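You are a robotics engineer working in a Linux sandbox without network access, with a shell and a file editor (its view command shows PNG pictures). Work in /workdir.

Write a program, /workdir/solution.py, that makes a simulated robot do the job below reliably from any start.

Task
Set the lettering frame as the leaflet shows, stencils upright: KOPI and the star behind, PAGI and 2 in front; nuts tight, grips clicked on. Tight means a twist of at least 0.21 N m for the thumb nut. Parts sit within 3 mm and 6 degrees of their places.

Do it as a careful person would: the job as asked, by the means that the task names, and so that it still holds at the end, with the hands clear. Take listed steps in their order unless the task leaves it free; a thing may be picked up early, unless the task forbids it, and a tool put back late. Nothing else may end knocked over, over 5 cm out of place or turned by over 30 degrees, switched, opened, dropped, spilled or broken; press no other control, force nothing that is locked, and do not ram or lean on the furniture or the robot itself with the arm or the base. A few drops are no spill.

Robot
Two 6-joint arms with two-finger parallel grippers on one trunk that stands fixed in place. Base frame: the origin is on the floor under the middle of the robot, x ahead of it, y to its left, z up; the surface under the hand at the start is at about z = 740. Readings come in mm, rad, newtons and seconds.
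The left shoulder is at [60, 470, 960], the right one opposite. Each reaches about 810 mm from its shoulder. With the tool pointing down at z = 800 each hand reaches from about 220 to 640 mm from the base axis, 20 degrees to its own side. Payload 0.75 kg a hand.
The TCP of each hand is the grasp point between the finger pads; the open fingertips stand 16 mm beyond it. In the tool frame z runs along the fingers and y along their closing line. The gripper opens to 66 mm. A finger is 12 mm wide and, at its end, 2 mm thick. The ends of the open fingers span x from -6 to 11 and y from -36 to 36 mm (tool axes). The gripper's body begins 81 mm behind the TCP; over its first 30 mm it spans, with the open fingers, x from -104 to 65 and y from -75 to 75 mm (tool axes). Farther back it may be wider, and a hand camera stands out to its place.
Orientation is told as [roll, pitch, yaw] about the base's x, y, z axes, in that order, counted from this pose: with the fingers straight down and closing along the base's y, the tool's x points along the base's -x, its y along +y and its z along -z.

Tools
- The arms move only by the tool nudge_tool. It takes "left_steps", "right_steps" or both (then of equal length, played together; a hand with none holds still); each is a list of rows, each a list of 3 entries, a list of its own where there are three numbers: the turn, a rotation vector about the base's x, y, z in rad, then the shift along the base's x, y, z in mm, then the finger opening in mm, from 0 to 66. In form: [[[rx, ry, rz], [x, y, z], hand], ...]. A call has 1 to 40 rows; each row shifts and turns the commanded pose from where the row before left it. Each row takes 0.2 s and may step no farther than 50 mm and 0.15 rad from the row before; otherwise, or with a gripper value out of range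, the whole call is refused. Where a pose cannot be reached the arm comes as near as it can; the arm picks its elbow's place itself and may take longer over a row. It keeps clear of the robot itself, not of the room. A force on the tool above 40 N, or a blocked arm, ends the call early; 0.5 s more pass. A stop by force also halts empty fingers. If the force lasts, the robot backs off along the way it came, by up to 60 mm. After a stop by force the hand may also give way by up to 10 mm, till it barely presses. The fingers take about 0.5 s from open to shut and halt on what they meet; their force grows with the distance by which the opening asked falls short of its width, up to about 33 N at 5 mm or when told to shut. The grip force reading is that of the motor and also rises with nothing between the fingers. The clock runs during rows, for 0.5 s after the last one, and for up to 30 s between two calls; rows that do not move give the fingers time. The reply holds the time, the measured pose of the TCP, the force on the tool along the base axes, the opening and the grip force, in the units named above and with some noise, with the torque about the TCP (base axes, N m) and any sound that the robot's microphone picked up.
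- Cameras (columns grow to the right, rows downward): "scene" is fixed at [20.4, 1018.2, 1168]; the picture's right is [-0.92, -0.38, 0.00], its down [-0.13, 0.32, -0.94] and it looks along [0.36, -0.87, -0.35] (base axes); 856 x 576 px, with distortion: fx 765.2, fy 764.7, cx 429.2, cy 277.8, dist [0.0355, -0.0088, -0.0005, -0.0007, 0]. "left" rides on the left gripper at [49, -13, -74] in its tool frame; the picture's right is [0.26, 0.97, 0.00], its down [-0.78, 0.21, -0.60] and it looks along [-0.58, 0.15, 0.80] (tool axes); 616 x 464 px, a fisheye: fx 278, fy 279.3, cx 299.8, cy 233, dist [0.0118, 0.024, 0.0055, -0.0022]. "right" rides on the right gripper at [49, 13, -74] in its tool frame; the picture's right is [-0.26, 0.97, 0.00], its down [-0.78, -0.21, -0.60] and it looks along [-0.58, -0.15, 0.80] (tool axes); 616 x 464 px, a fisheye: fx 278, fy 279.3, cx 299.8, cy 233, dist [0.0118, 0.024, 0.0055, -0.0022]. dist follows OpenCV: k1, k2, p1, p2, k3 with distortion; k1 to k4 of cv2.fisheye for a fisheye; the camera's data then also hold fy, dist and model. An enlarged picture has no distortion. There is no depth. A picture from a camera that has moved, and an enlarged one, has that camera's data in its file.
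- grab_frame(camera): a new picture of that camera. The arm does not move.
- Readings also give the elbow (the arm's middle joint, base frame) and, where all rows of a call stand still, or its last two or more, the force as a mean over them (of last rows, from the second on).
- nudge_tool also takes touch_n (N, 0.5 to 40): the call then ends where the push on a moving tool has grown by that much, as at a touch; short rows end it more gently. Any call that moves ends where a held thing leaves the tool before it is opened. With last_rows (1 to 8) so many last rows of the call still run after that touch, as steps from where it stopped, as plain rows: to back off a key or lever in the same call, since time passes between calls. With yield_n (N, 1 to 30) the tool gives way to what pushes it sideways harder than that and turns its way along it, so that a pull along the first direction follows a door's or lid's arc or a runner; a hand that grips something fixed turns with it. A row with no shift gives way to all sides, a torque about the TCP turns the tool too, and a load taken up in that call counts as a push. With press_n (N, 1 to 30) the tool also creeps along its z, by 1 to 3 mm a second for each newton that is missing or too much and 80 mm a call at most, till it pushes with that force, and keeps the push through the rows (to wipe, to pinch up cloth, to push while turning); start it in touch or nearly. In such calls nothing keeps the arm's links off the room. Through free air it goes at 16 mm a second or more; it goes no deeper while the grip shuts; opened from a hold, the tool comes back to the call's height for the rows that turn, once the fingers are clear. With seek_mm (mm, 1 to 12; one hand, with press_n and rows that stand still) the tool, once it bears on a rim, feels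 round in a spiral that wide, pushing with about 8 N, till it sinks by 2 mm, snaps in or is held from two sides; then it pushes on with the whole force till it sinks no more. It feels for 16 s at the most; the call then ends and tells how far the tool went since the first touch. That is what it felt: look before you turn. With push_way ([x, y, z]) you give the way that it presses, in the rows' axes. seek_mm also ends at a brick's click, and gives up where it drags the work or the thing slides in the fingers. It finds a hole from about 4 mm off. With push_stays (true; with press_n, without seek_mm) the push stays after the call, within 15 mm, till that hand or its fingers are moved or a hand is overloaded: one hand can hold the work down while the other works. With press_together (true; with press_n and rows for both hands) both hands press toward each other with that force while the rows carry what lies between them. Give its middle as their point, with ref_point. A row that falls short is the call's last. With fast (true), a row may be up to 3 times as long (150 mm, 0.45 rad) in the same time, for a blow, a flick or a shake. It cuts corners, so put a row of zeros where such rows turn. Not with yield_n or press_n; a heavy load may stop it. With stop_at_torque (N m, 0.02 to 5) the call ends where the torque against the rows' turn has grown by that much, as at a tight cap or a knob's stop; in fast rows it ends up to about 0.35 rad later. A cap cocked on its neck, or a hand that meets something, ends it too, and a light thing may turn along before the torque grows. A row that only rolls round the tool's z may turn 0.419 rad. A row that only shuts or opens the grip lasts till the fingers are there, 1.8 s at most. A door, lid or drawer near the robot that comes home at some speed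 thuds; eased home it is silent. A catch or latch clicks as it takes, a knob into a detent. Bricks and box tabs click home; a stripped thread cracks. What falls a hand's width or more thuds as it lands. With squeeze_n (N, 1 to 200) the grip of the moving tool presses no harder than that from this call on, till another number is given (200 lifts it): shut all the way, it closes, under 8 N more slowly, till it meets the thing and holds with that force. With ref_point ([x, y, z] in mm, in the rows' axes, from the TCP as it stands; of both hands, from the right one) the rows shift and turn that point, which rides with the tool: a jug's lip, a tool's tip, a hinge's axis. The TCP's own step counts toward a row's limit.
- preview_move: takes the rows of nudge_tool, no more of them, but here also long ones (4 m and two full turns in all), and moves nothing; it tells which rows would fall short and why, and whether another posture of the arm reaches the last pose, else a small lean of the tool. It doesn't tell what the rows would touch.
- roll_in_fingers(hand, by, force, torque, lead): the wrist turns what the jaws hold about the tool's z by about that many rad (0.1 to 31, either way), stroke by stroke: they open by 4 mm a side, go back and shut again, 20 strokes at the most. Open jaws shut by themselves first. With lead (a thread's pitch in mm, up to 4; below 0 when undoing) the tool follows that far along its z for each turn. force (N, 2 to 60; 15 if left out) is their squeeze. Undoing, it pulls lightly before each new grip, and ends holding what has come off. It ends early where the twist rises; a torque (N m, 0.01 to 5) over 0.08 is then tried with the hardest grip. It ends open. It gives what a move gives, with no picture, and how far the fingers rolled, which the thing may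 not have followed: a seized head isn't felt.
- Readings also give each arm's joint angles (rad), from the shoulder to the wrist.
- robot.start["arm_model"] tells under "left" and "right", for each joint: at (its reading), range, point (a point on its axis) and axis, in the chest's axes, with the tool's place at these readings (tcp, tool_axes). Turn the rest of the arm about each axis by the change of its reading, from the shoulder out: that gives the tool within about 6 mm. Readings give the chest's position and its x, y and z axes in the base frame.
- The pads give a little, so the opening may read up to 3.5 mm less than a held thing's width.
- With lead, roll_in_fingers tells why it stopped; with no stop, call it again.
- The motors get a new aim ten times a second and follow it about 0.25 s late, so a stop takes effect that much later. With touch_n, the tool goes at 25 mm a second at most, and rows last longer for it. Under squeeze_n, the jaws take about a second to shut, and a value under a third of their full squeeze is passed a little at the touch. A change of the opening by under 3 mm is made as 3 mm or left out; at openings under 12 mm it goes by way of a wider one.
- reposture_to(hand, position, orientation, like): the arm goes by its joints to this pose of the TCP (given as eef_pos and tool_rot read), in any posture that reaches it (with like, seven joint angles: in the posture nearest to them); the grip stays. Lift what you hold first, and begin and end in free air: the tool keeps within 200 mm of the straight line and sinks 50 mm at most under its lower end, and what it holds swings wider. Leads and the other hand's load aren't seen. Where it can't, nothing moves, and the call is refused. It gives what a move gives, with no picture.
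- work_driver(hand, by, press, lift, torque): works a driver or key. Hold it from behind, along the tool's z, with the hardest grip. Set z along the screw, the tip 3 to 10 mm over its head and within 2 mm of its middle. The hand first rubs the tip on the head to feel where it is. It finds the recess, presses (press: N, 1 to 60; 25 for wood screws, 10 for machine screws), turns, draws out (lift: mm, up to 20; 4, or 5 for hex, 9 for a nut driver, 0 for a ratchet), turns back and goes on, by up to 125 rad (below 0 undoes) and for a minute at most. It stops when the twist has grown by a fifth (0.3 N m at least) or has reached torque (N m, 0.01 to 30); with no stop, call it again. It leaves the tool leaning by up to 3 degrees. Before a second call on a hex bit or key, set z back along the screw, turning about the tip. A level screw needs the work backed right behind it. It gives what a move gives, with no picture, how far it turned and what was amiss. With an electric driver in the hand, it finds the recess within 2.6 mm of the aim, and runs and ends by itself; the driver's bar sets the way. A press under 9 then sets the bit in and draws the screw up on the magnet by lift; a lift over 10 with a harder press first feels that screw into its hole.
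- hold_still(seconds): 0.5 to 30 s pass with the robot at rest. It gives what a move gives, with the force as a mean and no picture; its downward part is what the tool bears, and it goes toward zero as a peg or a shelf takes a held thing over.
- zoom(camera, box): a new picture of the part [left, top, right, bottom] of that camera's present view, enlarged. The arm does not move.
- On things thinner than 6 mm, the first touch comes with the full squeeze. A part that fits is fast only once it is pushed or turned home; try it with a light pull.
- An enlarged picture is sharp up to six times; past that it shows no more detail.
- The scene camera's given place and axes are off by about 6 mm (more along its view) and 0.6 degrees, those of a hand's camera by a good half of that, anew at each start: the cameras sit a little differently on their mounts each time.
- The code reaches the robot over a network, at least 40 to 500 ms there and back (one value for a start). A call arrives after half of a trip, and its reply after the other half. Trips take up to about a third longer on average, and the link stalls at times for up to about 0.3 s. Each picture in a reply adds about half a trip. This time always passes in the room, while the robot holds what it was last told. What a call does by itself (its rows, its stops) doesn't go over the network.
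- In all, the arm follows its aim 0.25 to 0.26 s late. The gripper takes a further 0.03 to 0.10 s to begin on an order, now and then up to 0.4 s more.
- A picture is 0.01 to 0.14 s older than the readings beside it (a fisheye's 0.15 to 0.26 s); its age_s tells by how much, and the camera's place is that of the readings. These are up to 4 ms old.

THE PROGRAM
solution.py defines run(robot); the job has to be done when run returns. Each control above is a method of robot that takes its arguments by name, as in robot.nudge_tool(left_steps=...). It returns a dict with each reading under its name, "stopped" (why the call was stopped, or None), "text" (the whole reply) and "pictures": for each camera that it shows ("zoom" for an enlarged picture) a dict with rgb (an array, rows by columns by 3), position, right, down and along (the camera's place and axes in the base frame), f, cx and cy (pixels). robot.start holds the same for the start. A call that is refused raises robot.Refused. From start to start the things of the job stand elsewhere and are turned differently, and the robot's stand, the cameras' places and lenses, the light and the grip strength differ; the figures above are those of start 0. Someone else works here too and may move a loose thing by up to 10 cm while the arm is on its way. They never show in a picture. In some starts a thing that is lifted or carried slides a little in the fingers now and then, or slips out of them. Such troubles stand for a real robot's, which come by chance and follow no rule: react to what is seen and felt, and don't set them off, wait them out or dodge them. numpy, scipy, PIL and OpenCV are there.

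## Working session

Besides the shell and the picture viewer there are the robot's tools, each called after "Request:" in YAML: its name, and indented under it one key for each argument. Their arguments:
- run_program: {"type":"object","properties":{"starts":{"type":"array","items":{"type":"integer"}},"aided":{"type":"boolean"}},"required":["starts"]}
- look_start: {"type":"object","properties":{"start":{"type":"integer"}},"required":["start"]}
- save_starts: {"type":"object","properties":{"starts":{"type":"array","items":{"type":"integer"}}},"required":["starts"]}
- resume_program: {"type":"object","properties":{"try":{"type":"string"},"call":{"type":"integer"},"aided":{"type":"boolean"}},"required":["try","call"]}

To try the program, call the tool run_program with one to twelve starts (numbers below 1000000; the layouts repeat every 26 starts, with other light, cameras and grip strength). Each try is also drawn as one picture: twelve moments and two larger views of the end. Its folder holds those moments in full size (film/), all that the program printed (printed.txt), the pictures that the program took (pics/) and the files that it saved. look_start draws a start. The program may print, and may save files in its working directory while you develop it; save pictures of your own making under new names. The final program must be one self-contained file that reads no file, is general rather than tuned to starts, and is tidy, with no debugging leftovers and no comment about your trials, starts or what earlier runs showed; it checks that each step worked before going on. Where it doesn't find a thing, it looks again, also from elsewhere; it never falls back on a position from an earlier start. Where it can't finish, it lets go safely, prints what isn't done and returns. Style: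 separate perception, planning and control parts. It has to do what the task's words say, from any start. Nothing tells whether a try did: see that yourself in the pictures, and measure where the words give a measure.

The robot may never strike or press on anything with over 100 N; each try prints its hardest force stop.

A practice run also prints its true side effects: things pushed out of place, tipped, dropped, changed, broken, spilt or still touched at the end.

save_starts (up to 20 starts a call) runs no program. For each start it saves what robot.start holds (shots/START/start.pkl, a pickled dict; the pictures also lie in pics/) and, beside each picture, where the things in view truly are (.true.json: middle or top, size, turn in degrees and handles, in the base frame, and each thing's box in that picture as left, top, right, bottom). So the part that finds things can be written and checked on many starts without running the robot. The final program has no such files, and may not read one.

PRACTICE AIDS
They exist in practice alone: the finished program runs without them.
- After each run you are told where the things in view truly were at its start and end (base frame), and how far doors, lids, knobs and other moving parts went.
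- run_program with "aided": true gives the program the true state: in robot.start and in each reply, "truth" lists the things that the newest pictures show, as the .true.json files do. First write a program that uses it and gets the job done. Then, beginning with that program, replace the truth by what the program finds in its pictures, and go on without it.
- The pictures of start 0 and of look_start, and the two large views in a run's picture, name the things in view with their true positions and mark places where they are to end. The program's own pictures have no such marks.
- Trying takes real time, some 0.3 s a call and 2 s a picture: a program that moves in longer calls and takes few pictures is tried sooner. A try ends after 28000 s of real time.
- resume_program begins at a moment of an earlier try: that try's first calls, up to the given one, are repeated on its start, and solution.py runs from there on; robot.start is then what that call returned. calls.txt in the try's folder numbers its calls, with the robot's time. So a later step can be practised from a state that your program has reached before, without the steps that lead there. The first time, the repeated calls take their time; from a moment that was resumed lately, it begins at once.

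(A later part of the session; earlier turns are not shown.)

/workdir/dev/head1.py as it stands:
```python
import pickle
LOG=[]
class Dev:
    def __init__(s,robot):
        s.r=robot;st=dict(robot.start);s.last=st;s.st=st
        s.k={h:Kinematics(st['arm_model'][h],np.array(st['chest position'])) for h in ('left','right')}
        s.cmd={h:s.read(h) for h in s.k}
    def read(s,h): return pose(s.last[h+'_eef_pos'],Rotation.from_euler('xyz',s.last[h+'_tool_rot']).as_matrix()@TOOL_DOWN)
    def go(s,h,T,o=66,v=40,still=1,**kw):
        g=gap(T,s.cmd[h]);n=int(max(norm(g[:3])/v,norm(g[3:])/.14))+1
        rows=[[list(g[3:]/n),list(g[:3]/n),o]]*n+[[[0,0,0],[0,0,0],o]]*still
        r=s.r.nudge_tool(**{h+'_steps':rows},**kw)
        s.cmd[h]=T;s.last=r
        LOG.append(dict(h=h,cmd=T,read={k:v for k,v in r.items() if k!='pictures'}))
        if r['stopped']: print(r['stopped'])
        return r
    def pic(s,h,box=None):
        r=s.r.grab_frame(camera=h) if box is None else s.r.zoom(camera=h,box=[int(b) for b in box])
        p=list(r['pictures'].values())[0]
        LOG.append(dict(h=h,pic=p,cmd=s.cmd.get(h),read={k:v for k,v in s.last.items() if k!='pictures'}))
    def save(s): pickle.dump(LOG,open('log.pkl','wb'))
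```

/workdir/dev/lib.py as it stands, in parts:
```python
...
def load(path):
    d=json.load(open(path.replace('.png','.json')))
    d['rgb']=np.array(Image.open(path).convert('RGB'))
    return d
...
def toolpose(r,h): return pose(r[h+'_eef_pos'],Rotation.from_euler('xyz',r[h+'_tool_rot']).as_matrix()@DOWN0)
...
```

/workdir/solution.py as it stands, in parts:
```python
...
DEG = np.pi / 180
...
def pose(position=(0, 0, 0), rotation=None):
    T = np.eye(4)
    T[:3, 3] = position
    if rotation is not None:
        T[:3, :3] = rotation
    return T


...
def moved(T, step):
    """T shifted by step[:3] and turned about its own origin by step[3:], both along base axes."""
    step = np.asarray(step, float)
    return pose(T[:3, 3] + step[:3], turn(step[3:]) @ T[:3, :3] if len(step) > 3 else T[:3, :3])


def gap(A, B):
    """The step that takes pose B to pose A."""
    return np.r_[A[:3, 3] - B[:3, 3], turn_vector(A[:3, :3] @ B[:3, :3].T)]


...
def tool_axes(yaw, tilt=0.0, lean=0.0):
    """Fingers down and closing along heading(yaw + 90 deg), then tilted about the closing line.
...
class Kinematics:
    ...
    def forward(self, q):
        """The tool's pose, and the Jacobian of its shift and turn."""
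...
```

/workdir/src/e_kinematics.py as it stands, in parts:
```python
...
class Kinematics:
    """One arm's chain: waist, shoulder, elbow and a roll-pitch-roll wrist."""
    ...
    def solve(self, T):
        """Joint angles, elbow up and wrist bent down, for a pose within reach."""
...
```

View /workdir/start0/pics/000_scene.png

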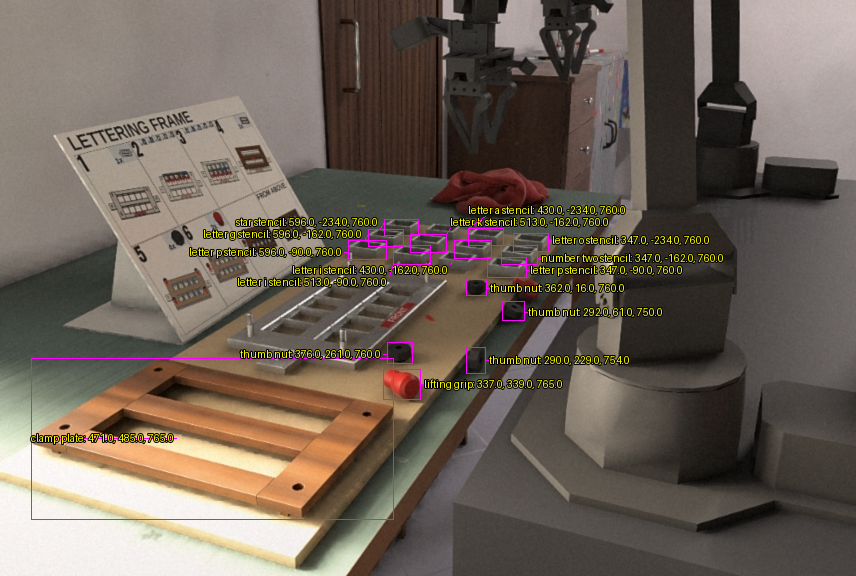

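```bash
cd /workdir && cat dev/mont.py; ls shots/0 shots/0/pics runs/004_start0 runs/004_start0/pics | head -80; cat shots/0/pics/000_scene.true.json | head -c 3000; python3 dev/mont.py dev/a.png 2 1 start0/pics/000_left.png start0/pics/000_right.png
```

```text
import sys
from PIL import Image
def mont(files,out,cols=3,scale=1.0,rot=0):
    ims=[Image.open(f).convert('RGB') for f in files]
    if rot: ims=[i.rotate(rot,expand=True) for i in ims]
    if scale!=1: ims=[i.resize((int(i.width*scale),int(i.height*scale)),Image.LANCZOS) for i in ims]
    w=max(i.width for i in ims);h=max(i.height for i in ims)
    rows=(len(ims)+cols-1)//cols
    W=Image.new('RGB',(w*cols,h*rows))
    from PIL import ImageDraw
    for k,i in enumerate(ims):
        ImageDraw.Draw(i).text((3,3),files[k].split('/')[-1],fill=(255,255,0))
        W.paste(i,(w*(k%cols),h*(k//cols)))
    W.save(out)
if __name__=='__main__':
    mont(sys.argv[4:],sys.argv[1],int(sys.argv[2]),float(sys.argv[3]))
runs/004_start0:
calls.txt
film
film.png
log.pkl
pics
printed.txt
solution.py

runs/004_start0/pics:
000_left.json
000_left.png
000_right.json
000_right.png
000_scene.json
000_scene.png
003_left.json
003_left.png
006_left.json
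006_left.png
008_left.json
008_left.png
010_left.json
010_left.png
013_left.json
013_left.png
015_left.json
015_left.png
017_left.json
017_left.png
020_left.json
020_left.png
022_left.json
022_left.png
025_left.json
025_left.png
027_left.json
027_left.png
030_left.json
030_left.png
033_right.json
033_right.png
036_right.json
036_right.png
038_right.json
038_right.png

shots/0:
pics
start.pkl

shots/0/pics:
000_left.json
000_left.png
000_left.true.json
000_right.json
000_right.png
000_right.true.json
000_scene.json
000_scene.png
000_scene.true.json
{"time_s": 0.0, "things": [{"name": "letter k stencil", "centre": [513.0, -162.0, 760.0], "size": [40.0, 52.0, 16.0], "yaw": -90.0, "tilt": 0, "foot_top_z": [752.0, 768.0], "box": [410, 234, 446, 252]}, {"name": "letter o stencil", "centre": [347.0, -234.0, 760.0], "size": [40.0, 52.0, 16.0], "yaw": -90.0, "tilt": 0, "foot_top_z": [752.0, 768.0], "box": [513, 233, 548, 251]}, {"name": "letter p stencil", "centre": [596.0, -90.0, 760.0], "size": [40.0, 52.0, 16.0], "yaw": -90.0, "tilt": 0, "foot_top_z": [752.0, 768.0], "box": [348, 240, 386, 259]}, {"name": "letter i stencil", "centre": [430.0, -162.0, 760.0], "size": [40.0, 52.0, 16.0], "yaw": -90.0, "tilt": 0, "foot_top_z": [752.0, 768.0], "box": [454, 240, 491, 258]}, {"name": "star stencil", "centre": [596.0, -234.0, 760.0], "size": [40.0, 52.0, 16.0], "yaw": -90.0, "tilt": 0, "foot_top_z": [752.0, 768.0], "box": [384, 219, 418, 235]}, {"name": "letter p stencil", "centre": [347.0, -90.0, 760.0], "size": [40.0, 52.0, 16.0], "yaw": -90.0, "tilt": 0, "foot_top_z": [752.0, 768.0], "box": [487, 257, 526, 277]}, {"name": "letter a stencil", "centre": [430.0, -234.0, 760.0], "size": [40.0, 52.0, 16.0], "yaw": -90.0, "tilt": 0, "foot_top_z": [752.0, 768.0], "box": [468, 228, 503, 245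]}, {"name": "letter g stencil", "centre": [596.0, -162.0, 760.0], "size": [40.0, 52.0, 16.0], "yaw": -90.0, "tilt": 0, "foot_top_z": [752.0, 768.0], "box": [368, 229, 403, 246]}, {"name": "letter i stencil", "centre": [513.0, -90.0, 760.0], "size": [40.0, 52.0, 16.0], "yaw": -90.0, "tilt": 0, "foot_top_z": [752.0, 768.0], "box": [393, 245, 430, 264]}, {"name": "number two stencil", "centre": [347.0, -162.0, 760.0], "size": [40.0, 52.0, 16.0], "yaw": -90.0, "tilt": 0, "foot_top_z": [752.0, 768.0], "box": [501, 245, 537, 264]}, {"name": "clamp plate", "centre": [471.0, 485.0, 765.0], "size": [300.0, 180.0, 10.0], "yaw": 0.0, "tilt": 0, "foot_top_z": [760.0, 770.0], "box": [31, 358, 393, 519]}, {"name": "thumb nut", "centre": [292.0, 61.0, 750.0], "size": [30.0, 30.0, 16.0], "yaw": -146.0, "tilt": 20, "foot_top_z": [736.0, 765.0], "box": [502, 301, 524, 320]}, {"name": "thumb nut", "centre": [290.0, 229.0, 754.0], "size": [30.0, 30.0, 16.0], "yaw": 89.0, "tilt": 90, "foot_top_z": [734.0, 773.0], "box": [466, 347, 485, 373]}, {"name": "thumb nut", "centre": [376.0, 261.0, 760.0], "size": [30.0, 30.0, 16.0], "yaw": -26.0, "tilt": 0, "foot_top_z": [752.0, 768.0], "box": [387, 342, 412, 363]}, {"name": "thumb nut", "centre": [362.0, 16.0, 760.0], "size": [30.0, 30.0, 16.0], "yaw": -115.0, "tilt": 0, "foot_top_z": [752.0, 768.0], "box": [466, 279, 486, 295]}, {"name": "lifting grip", "centre": [337.0, 339.0, 765.0], "size": [28.0, 28.0, 40.0], "yaw": -30.0, "tilt": 83, "foot_top_z": [749.0, 782.0], "box": [383, 369, 420, 399]}]}
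```

View /workdir/dev/a.png

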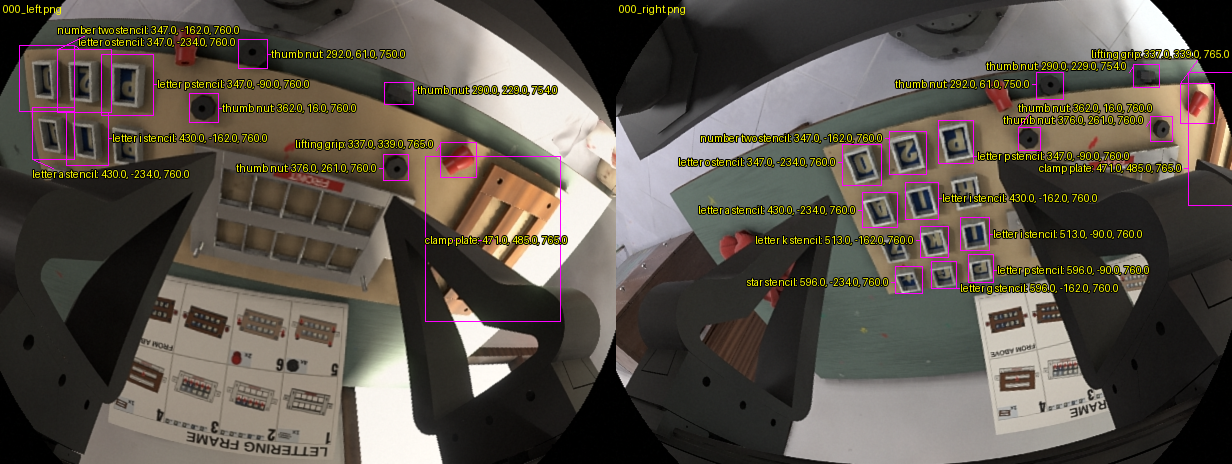

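```bash
cd /workdir && ls runs/007_start7/pics/*.png | tr '\n' ' '; tail -42 solution.py; F=$(ls runs/007_start7/pics/*_left.png | sed -n '2p;6p;10p;14p'); G=$(ls runs/007_start7/pics/*_right.png | sed -n '3p;8p'); python3 dev/mont.py dev/a.png 3 1 $F $G
```

```text
runs/007_start7/pics/000_left.png runs/007_start7/pics/000_right.png runs/007_start7/pics/000_scene.png runs/007_start7/pics/003_left.png runs/007_start7/pics/007_left.png runs/007_start7/pics/009_left.png runs/007_start7/pics/010_zoom.png runs/007_start7/pics/013_left.png runs/007_start7/pics/015_left.png runs/007_start7/pics/018_left.png runs/007_start7/pics/021_left.png runs/007_start7/pics/023_left.png runs/007_start7/pics/024_zoom.png runs/007_start7/pics/026_left.png runs/007_start7/pics/030_left.png runs/007_start7/pics/033_left.png runs/007_start7/pics/035_left.png runs/007_start7/pics/037_left.png runs/007_start7/pics/041_left.png runs/007_start7/pics/042_zoom.png runs/007_start7/pics/044_left.png runs/007_start7/pics/047_left.png runs/007_start7/pics/049_left.png runs/007_start7/pics/052_left.png runs/007_start7/pics/055_left.png runs/007_start7/pics/056_zoom.png runs/007_start7/pics/058_left.png runs/007_start7/pics/061_left.png runs/007_start7/pics/064_left.png runs/007_start7/pics/066_left.png runs/007_start7/pics/069_left.png runs/007_start7/pics/070_zoom.png runs/007_start7/pics/072_left.png runs/007_start7/pics/075_left.png runs/007_start7/pics/078_left.png runs/007_start7/pics/080_left.png runs/007_start7/pics/082_left.png runs/007_start7/pics/086_left.png runs/007_start7/pics/087_zoom.png runs/007_start7/pics/091_right.png runs/007_start7/pics/094_right.png runs/007_start7/pics/096_right.png runs/007_start7/pics/097_zoom.png runs/007_start7/pics/100_right.png runs/007_start7/pics/102_right.png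 runs/007_start7/pics/105_right.png runs/007_start7/pics/108_right.png runs/007_start7/pics/110_right.png runs/007_start7/pics/111_zoom.png runs/007_start7/pics/113_right.png runs/007_start7/pics/117_right.png runs/007_start7/pics/119_right.png runs/007_start7/pics/121_right.png runs/007_start7/pics/124_right.png runs/007_start7/pics/127_right.png runs/007_start7/pics/128_zoom.png runs/007_start7/pics/130_right.png runs/007_start7/pics/133_right.png runs/007_start7/pics/135_right.png runs/007_start7/pics/138_right.png runs/007_start7/pics/141_right.png runs/007_start7/pics/142_zoom.png class Dev:
    def __init__(s,robot):
        s.r=robot;st=dict(robot.start);s.last=st;s.st=st
        s.k={h:Kinematics(st['arm_model'][h],np.array(st['chest position'])) for h in ('left','right')}
        s.cmd={h:s.read(h) for h in s.k}
    def read(s,h): return pose(s.last[h+'_eef_pos'],Rotation.from_euler('xyz',s.last[h+'_tool_rot']).as_matrix()@TOOL_DOWN)
    def go(s,h,T,o=66,v=40,still=1,**kw):
        g=gap(T,s.cmd[h]);n=int(max(norm(g[:3])/v,norm(g[3:])/.14))+1
        rows=[[list(g[3:]/n),list(g[:3]/n),o]]*n+[[[0,0,0],[0,0,0],o]]*still
        r=s.r.nudge_tool(**{h+'_steps':rows},**kw)
        s.cmd[h]=T;s.last=r
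        LOG.append(dict(h=h,cmd=T,read={k:v for k,v in r.items() if k!='pictures'}))
        if r['stopped']: print(r['stopped'])
        return r
    def pic(s,h,box=None):
        r=s.r.grab_frame(camera=h) if box is None else s.r.zoom(camera=h,box=[int(b) for b in box])
        p=list(r['pictures'].values())[0]
        LOG.append(dict(h=h,pic=p,cmd=s.cmd.get(h),read={k:v for k,v in s.last.items() if k!='pictures'}))
    def save(s): pickle.dump(LOG,open('log.pkl','wb'))
def run(robot):
    x=Dev(robot)
    pl=[t for t in robot.start['truth'] if t['name']=='clamp plate'][0]['centre'];ox,oy=pl[0]-471,pl[1]-485
    rng=np.random.default_rng(int(ox+oy+500))
    home={'left':pose((330,380,1000),tool_axes(0)),'right':pose((330,-380,1000),tool_axes(0))}
    x.go('right',home['right'])
    for h,N in (('left',22),('right',14)):
        k=x.k[h];n=0;P=[]
        while n<N:
            p=np.array([rng.uniform(380,570)+ox,(rng.uniform(30,330) if h=='left' else rng.uniform(-230,30))+oy,rng.uniform(835,900)])
            az=np.arctan2(*(p-k.shoulder)[1::-1]);tilt=rng.choice([0,0,15,30,42])*DEG
            T=pose(p,tool_axes(az+rng.uniform(-1,1)*(1.5 if tilt==0 else .9),tilt))
            if k.spare_reach(T)<12 or k.spare_turn(T)<.15: continue
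            n+=1;P.append(T)
        for i,T in enumerate(P):
            o=[66,40,30,50,20,66][i%6]
            x.go(h,T,o);x.pic(h)
            if i%3==0:
                d=rng.normal(size=6)*[8,8,4,.03,.03,.03]
                x.go(h,moved(T,d),o,still=0);x.go(h,T,o);x.pic(h)
            if i%4==1: x.pic(h,[130,40,470,300])
        x.go(h,home[h])
    x.save()
```

View /workdir/dev/a.png

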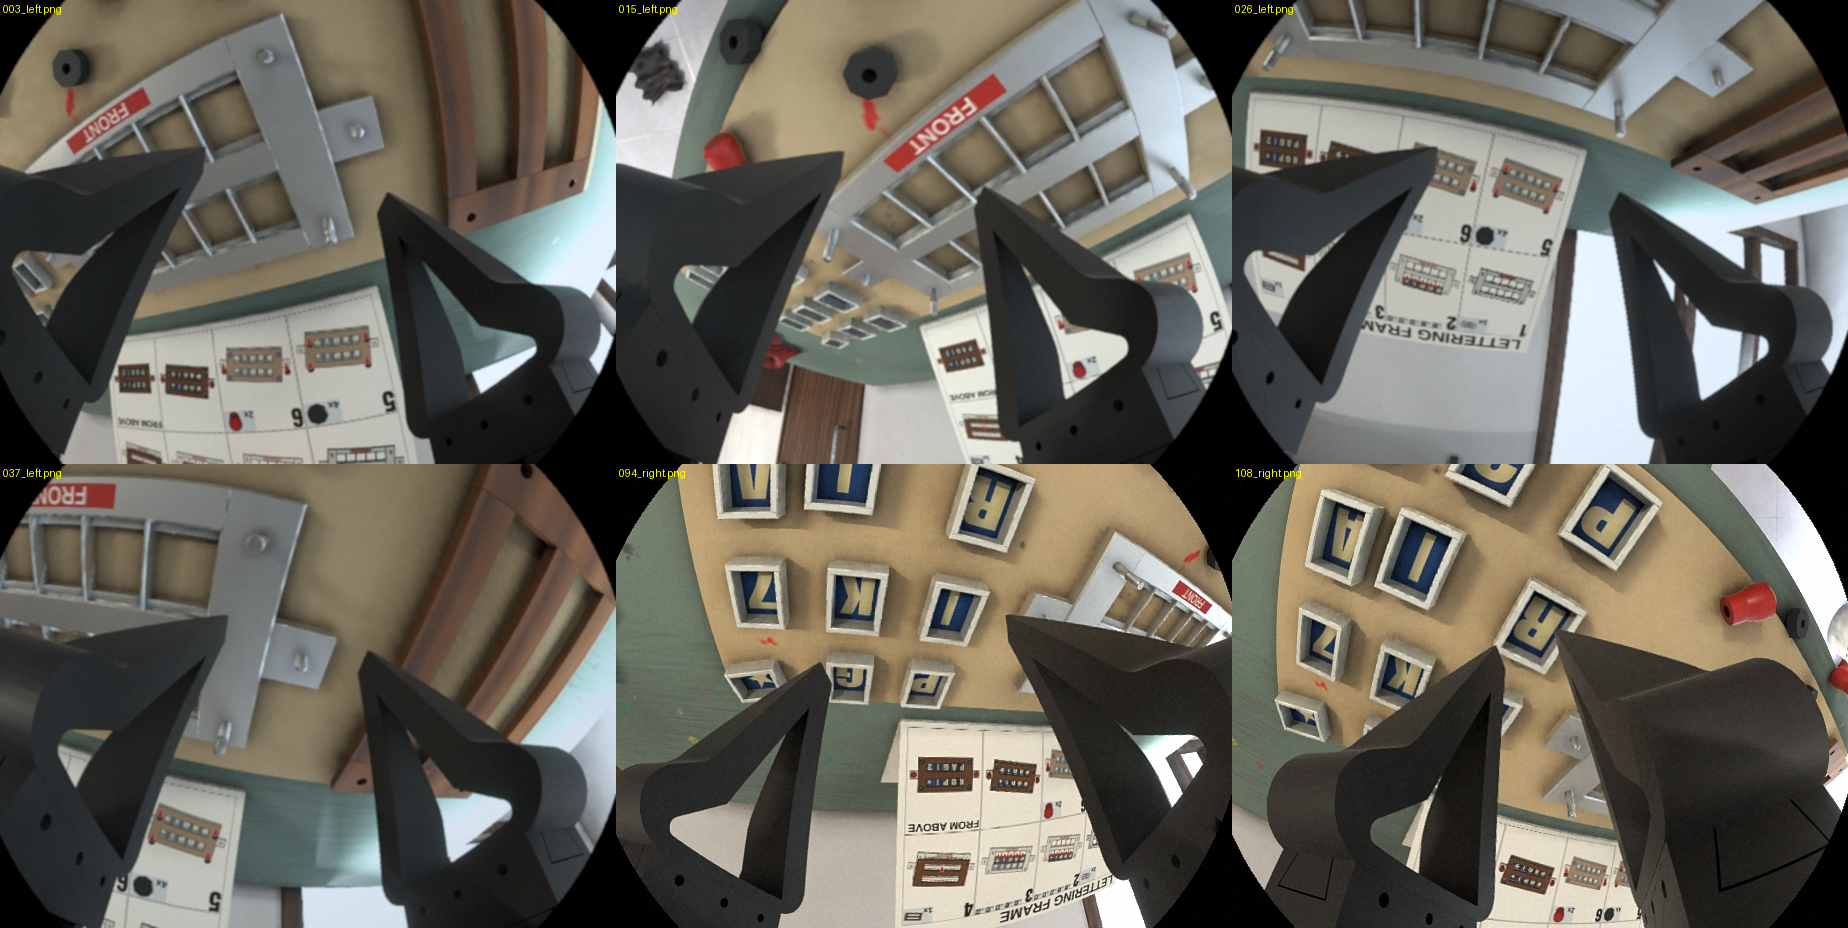

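```bash
cd /workdir && cat > dev/lag.py <<'E'
exec(open('/workdir/dev/lib.py').read())
import matplotlib
E
python3 -c "import matplotlib" ; cat > dev/lag.py <<'E'
exec(open('/workdir/dev/lib.py').read())
for run,s in (('007_start26',26),('007_start7',7),('007_start4',4)):
    st=pickle.load(open(f'shots/{s%26}/start.pkl','rb'))
    L=[e for e in pickle.load(open(f'runs/{run}/log.pkl','rb')) if 'pic' not in e]
    for h in ('left','right'):
        k=Kinematics(st['arm_model'][h],np.array(st['chest position']))
        E=[e for e in L if e['h']==h]
        qc=np.array([k.solve(e['cmd']) for e in E]);qr=np.array([k.solve(toolpose(e['read'],h)) for e in E])
        qj=np.array([np.array(e['read'][h+'_joint angles'])[k.used] for e in E])
        d=(qc-qr)[1:];mv=np.diff(qr,axis=0)
        print(run,h,'ik-vs-joints',np.abs(qr-qj).max(0)*1e3)
        if s==7 and h=='left':
            for a,b,q,e in zip(d,mv,qr[1:],E[1:]): print((a*1e3).round(1),(b*1e3).round(0),q.round(2),e['read'][h+'_contact_force'])
E
python3 dev/lag.py
```

```text
007_start26 left ik-vs-joints [1.73 2.6  3.21 2.42 2.66 3.85]
007_start26 right ik-vs-joints [1.67 2.71 3.48 2.8  3.92 4.39]
007_start7 left ik-vs-joints [2.02 2.32 2.72 3.51 2.75 4.13]
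[ 10.4  18.3 -21.1 -16.    0.2  15. ] [  0.  20. -35.  15.  28.   1.] [ 0.45  0.71  1.09  0.03  1.37 -0.11] [-8.6, 3.6, -0.4]
[  9.4  -2.9   6.5 -29.2 -20.6  11.1] [ -1.   1.   8.  -2. -17.  -1.] [ 0.45  0.71  1.1   0.03  1.35 -0.11] [4.9, -1.9, 1.4]
[  4.4  17.5 -28.3 -21.4   9.5   8.2] [ 258.   42. -135.   -8.   78.  185.] [0.7  0.75 0.96 0.02 1.43 0.08] [-6.5, 6.1, -0.5]
[  5.1  -3.6 -12.1 -21.5   0.5  25.3] [-153. -306.  739. -208. -625.  639.] [ 0.55  0.45  1.7  -0.19  0.8   0.72] [5.9, -4.0, -2.6]
[  8.5  14.  -16.9 -21.7  -9.8  16.5] [  158.   109.  -240.   296.    82. -1042.] [ 0.71  0.56  1.46  0.11  0.88 -0.32] [-5.9, 5.0, 0.9]
[  9.7 -13.7   1.  -35.4 -13.9  24. ] [ 26.   1.   3.  -7.  23. -15.] [ 0.73  0.56  1.46  0.1   0.91 -0.34] [6.6, -4.4, -2.3]
[  8.6  10.7 -11.1 -26.2 -17.8  23.9] [-26.   2.  -9.  11. -15.   7.] [ 0.71  0.56  1.45  0.11  0.89 -0.33] [-4.3, 3.4, 1.5]
[  7.   25.1 -48.8 -23.6  14.3  20.1] [  37.  385. -687.  -87.  283.  301.] [ 0.75  0.95  0.77  0.03  1.17 -0.03] [-8.6, 8.9, -0.6]
[ -2.2  -4.6 -26.2  -0.4  15.    0.9] [ -60. -181.  270.  -26.  180. 1019.] [0.69 0.77 1.04 0.   1.35 0.99] [8.6, -7.0, -2.7]
[  1.5  -8.7 -15.7  -3.4  11.4   5.7] [  49. -174.  425. -820. -591.  389.] [ 0.73  0.59  1.46 -0.82  0.76  1.38] [6.7, -6.4, -2.0]
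[  2.5   7.6 -30.3  -1.   17.1   8. ] [  5.  -0. -32.  56.  28. -10.] [ 0.74  0.59  1.43 -0.76  0.79  1.37] [-1.8, 2.3, -1.4]
[ -1.6  -8.6 -13.7 -12.2   9.    8.5] [ -2.   0.  30. -48. -25.   7.] [ 0.74  0.59  1.46 -0.81  0.77  1.37] [6.8, -5.6, -1.3]
[  9.4   6.1  -1.3 -24.  -20.7   9.3] [  -14.    15.  -227.   835.   551. -2050.] [ 0.72  0.61  1.23  0.02  1.32 -0.68] [-5.5, 4.7, -0.9]
[  9.1 -15.1   6.4 -22.6 -25.   16.2] [-210.  -41.  145.   -1.  -87.  158.] [ 0.51  0.57  1.38  0.02  1.23 -0.52] [7.4, -4.1, -1.2]
[  2.9  26.7 -33.5  -9.3   7.9   5.5] [-93.  58. -10. -13. -83. 994.] [0.42 0.62 1.37 0.01 1.15 0.48] [-5.3, 1.5, 1.2]
[  5.2  28.4 -35.8 -15.    5.3  10.3] [ -9.  18. -13. -25. -14.  71.] [ 0.41  0.64  1.36 -0.02  1.13  0.55] [-5.8, 3.0, 1.8]
[  6.9   7.8 -28.4 -10.3  22.   10. ] [  6.   1.   8.  26.  -0. -75.] [0.42 0.64 1.36 0.01 1.13 0.47] [5.5, -2.4, -1.2]
[  6.    8.  -15.4 -18.9 -19.2   8.5] [  222.    86.  -249.   465.  -132. -1498.] [ 0.64  0.73  1.11  0.48  1.   -1.03] [-6.9, 5.2, -0.4]
[ -0.   33.5 -66.7  -2.5  34.9  -6.6] [ 251.  250. -314. -893.   12. 1966.] [ 0.89  0.98  0.8  -0.42  1.01  0.94] [-6.6, 8.6, 1.1]
[  4.9  -5.6 -17.  -21.1   4.7  22.6] [ -65. -457.  795.  163. -460. -472.] [ 0.82  0.52  1.6  -0.25  0.55  0.47] [6.5, -6.9, -2.1]
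[  8.9  25.9 -35.9 -39.7   6.3  37.8] [  3.   9. -31. -32. -32.  60.] [ 0.83  0.53  1.57 -0.29  0.52  0.53] [-3.7, 3.3, 1.0]
[  3.1  -9.  -15.  -24.8  10.6  27.5] [ -2.  -5.  29.  35.  26. -65.] [ 0.83  0.53  1.59 -0.25  0.55  0.46] [4.3, -6.0, -3.6]
[  5.5   9.1  -8.   -9.9 -26.7  -1.8] [ -352.    51.  -232.   804.   475. -1764.] [ 0.47  0.58  1.36  0.55  1.02 -1.3 ] [-5.8, 3.2, 0.6]
[ -4.3  34.1 -57.7   6.5  31.   -6.7] [ 378.  255. -529. -560.  449. 2441.] [ 0.85  0.83  0.83 -0.01  1.47  1.14] [-7.4, 8.3, -0.5]
[  8.6 -10.3  -5.6 -31.8 -16.3  29.9] [ -153.  -314.   763.   116.  -663. -1434.] [ 0.7   0.52  1.6   0.11  0.81 -0.29] [6.5, -5.3, -1.5]
[  9.1 -10.   -4.1 -33.5 -16.3  30.9] [ 35.  -2.   9.  -7. -16.  62.] [ 0.73  0.52  1.6   0.1   0.79 -0.23] [5.5, -5.7, -1.9]
[  9.6  -8.3 -15.6 -27.3 -10.2  22.4] [-36.  -0.   1.   2.  10. -55.] [ 0.7   0.51  1.61  0.11  0.8  -0.29] [-0.1, -0.4, -3.1]
[  2.6  27.2 -45.8  -5.1  20.4   1.3] [-262.  377. -789. -100.  630. 1000.] [0.44 0.89 0.82 0.01 1.43 0.71] [-9.3, 4.9, -0.2]
[ -1.1  -2.1 -21.5   0.1  13.3   1. ] [ 466. -447.  886. -907. -721.  784.] [ 0.9   0.44  1.7  -0.9   0.71  1.5 ] [4.0, -5.4, -2.2]
[ 11.3  16.8 -19.  -26.2  -7.3  18.9] [ -428.   157.  -343.   928.   479. -1799.] [ 0.47  0.6   1.36  0.03  1.19 -0.3 ] [-5.8, 3.1, -0.5]
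[  5.2   1.7   3.6 -17.6 -16.5   7.5] [ -8.  -1.   6.   6.  -1. -30.] [ 0.47  0.6   1.37  0.03  1.19 -0.33] [1.3, -0.6, 0.1]
[ 13.4  16.2 -17.7 -30.3  -9.4  26.5] [ 6.  2. -7. -1.  3. 22.] [ 0.47  0.6   1.36  0.03  1.19 -0.31] [-6.3, 3.2, -0.1]
[ 14.6  -8.1   5.4 -30.1 -29.7  35.3] [ -63. -347.  492.   80. -378.    3.] [ 0.41  0.25  1.85  0.11  0.81 -0.31] [5.7, -2.7, -1.8]
[  1.5  41.5 -77.3 -14.9  36.2   7.9] [  -15.   638. -1072.   -95.   655.   679.] [0.39 0.89 0.78 0.01 1.47 0.37] [-9.4, 4.8, -0.7]
[  3.2  -8.1 -14.2 -40.5   0.   39.9] [ 395. -315.  730. -247. -879.   80.] [ 0.79  0.58  1.51 -0.23  0.59  0.45] [6.1, -6.6, -2.8]
[  3.6  -2.8 -14.8 -20.5  -3.2  23.5] [ -33.    1.    6.  124.  -37. -168.] [ 0.76  0.58  1.52 -0.11  0.55  0.29] [5.4, -4.7, -0.9]
[  8.3  -8.8 -20.2 -39.9  12.5  41.4] [  27.   -0.   -1. -125.   25.  167.] [ 0.78  0.58  1.52 -0.23  0.58  0.45] [3.8, -3.8, -3.9]
[  6.9   1.3   7.9 -10.7  -5.8   9.1] [-470. -802.  491.  243.  777. -140.] [ 0.31 -0.22  2.01  0.01  1.35  0.31] [5.0, -0.7, 0.1]
007_start7 right ik-vs-joints [1.42 1.26 2.98 3.07 2.73 4.04]
007_start4 left ik-vs-joints [1.73 2.17 4.45 2.99 4.22 2.88]
007_start4 right ik-vs-joints [2.02 3.84 5.64 2.45 2.29 4.41]Traceback (most recent call last):
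  File "<string>", line 1, in <module>
    import matplotlib
ModuleNotFoundError: No module named 'matplotlib'
```

```bash
cd /workdir && cat > dev/exp1.py <<'E'
def run(robot):
    x=Dev(robot)
    pl=[t for t in robot.start['truth'] if t['name']=='clamp plate'][0]['centre'];ox,oy=pl[0]-471,pl[1]-485
    x.go('right',pose((330,-380,1000),tool_axes(0)))
    h='left';k=x.k[h]
    for n,(p,tilt) in enumerate((((400,250,870),0),((500,90,870),0),((560,20,880),30*DEG))):
        az=np.arctan2(*(np.array(p)-k.shoulder)[1::-1]);T=pose(p,tool_axes(az,tilt))
        x.go(h,T,30);LOG[-1]['tag']=('arrive',n)
        x.last=robot.hold_still(seconds=3);LOG.append(dict(h=h,cmd=T,tag=('hold',n),read={k:v for k,v in x.last.items() if k!='pictures'}))
        q0=k.solve(T);base=k.forward(q0)[0];st=np.array([2,-4,5,4,4,4])*1e-3
        for m in list(range(1,8))+list(range(6,-8,-1))+list(range(-6,8)):
            x.go(h,moved(T,gap(k.forward(q0+st*m)[0],base)),30,still=0);LOG[-1]['tag']=('step',n,m)
        x.last=robot.hold_still(seconds=5);LOG.append(dict(h=h,cmd=x.cmd[h],tag=('hold',n),read={k:v for k,v in x.last.items() if k!='pictures'}))
    x.save()
E
cat src/a_* src/b_* src/c_* src/e_* dev/head1.py dev/exp1.py > solution.py
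```

```text
(no output)
```

Request:
run_program:
  starts: [0,7]
  aided: true

```text
start 0: the program ran to its end; ended at 132 s after 115 calls; force stops 0; side effects: none; picture: runs/008_start0/film.png
truly, at the start (base frame, mm): letter k stencil middle [513.0, -162.0, 760.0], turned -90.0 degrees; letter o stencil middle [347.0, -234.0, 760.0], turned -90.0 degrees; letter p stencil middle [596.0, -90.0, 760.0], turned -90.0 degrees; letter i stencil middle [430.0, -162.0, 760.0], turned -90.0 degrees; star stencil middle [596.0, -234.0, 760.0], turned -90.0 degrees; letter p stencil middle [347.0, -90.0, 760.0], turned -90.0 degrees; letter a stencil middle [430.0, -234.0, 760.0], turned -90.0 degrees; letter g stencil middle [596.0, -162.0, 760.0], turned -90.0 degrees; letter i stencil middle [513.0, -90.0, 760.0], turned -90.0 degrees; number two stencil middle [347.0, -162.0, 760.0], turned -90.0 degrees; clamp plate middle [471.0, 485.0, 765.0], turned 0.0 degrees; thumb nut middle [292.0, 61.0, 750.0], turned -146.0 degrees; thumb nut middle [290.0, 229.0, 754.0], turned 89.0 degrees; thumb nut middle [376.0, 261.0, 760.0], turned -26.0 degrees; thumb nut middle [362.0, 16.0, 760.0], turned -115.0 degrees; lifting grip middle [337.0, 339.0, 765.0], turned -30.0 degrees
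truly, at the end (base frame, mm): letter k stencil middle [513.0, -162.0, 760.0], turned -90.0 degrees; letter o stencil middle [347.0, -234.0, 760.0], turned -90.0 degrees; letter p stencil middle [596.0, -90.0, 760.0], turned -90.0 degrees; letter i stencil middle [430.0, -162.0, 760.0], turned -90.0 degrees; star stencil middle [596.0, -234.0, 760.0], turned -90.0 degrees; letter p stencil middle [347.0, -90.0, 760.0], turned -90.0 degrees; letter a stencil middle [430.0, -234.0, 760.0], turned -90.0 degrees; letter g stencil middle [596.0, -162.0, 760.0], turned -90.0 degrees; letter i stencil middle [513.0, -90.0, 760.0], turned -90.0 degrees; number two stencil middle [347.0, -162.0, 760.0], turned -90.0 degrees; clamp plate middle [471.0, 485.0, 765.0], turned 0.0 degrees; thumb nut middle [292.0, 61.0, 750.0], turned -146.0 degrees; thumb nut middle [290.0, 229.0, 754.0], turned 89.0 degrees; thumb nut middle [376.0, 261.0, 760.0], turned -26.0 degrees; thumb nut middle [362.0, 16.0, 760.0], turned -115.0 degrees; lifting grip middle [337.0, 339.0, 765.0], turned -30.0 degrees

start 7: the program ran to its end; ended at 122 s after 115 calls; force stops 0; side effects: none; picture: runs/008_start7/film.png
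truly, at the start (base frame, mm): letter k stencil middle [563.0, -212.0, 760.0], turned -90.0 degrees; letter o stencil middle [397.0, -284.0, 760.0], turned -90.0 degrees; letter p stencil middle [646.0, -140.0, 760.0], turned -90.0 degrees; letter i stencil middle [474.0, -228.0, 760.0], turned 90.0 degrees; star stencil middle [658.0, -302.0, 760.0], turned -167.0 degrees; letter p stencil middle [397.0, -140.0, 760.0], turned -90.0 degrees; letter a stencil middle [480.0, -284.0, 760.0], turned -90.0 degrees; letter g stencil middle [646.0, -212.0, 760.0], turned -90.0 degrees; letter i stencil middle [563.0, -140.0, 760.0], turned -90.0 degrees; number two stencil middle [397.0, -212.0, 760.0], turned -90.0 degrees; clamp plate middle [521.0, 435.0, 765.0], turned 0.0 degrees; thumb nut middle [418.0, 242.0, 760.0], turned 95.0 degrees; thumb nut middle [344.0, 65.0, 751.0], turned 17.0 degrees; thumb nut middle [421.0, 105.0, 760.0], turned 39.0 degrees; thumb nut middle [381.0, 161.0, 760.0], turned -49.0 degrees; lifting grip middle [323.0, 222.0, 760.0], turned -154.0 degrees
truly, at the end (base frame, mm): letter k stencil middle [563.0, -212.0, 760.0], turned -90.0 degrees; letter o stencil middle [397.0, -284.0, 760.0], turned -90.0 degrees; letter p stencil middle [646.0, -140.0, 760.0], turned -90.0 degrees; letter i stencil middle [474.0, -228.0, 760.0], turned 90.0 degrees; star stencil middle [658.0, -302.0, 760.0], turned -167.0 degrees; letter p stencil middle [397.0, -140.0, 760.0], turned -90.0 degrees; letter a stencil middle [480.0, -284.0, 760.0], turned -90.0 degrees; letter g stencil middle [646.0, -212.0, 760.0], turned -90.0 degrees; letter i stencil middle [563.0, -140.0, 760.0], turned -90.0 degrees; number two stencil middle [397.0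, -212.0, 760.0], turned -90.0 degrees; clamp plate middle [521.0, 435.0, 765.0], turned 0.0 degrees; thumb nut middle [418.0, 242.0, 760.0], turned 95.0 degrees; thumb nut middle [344.0, 65.0, 751.0], turned 17.0 degrees; thumb nut middle [421.0, 105.0, 760.0], turned 39.0 degrees; thumb nut middle [381.0, 161.0, 760.0], turned -49.0 degrees; lifting grip middle [323.0, 222.0, 760.0], turned -154.0 degrees
```

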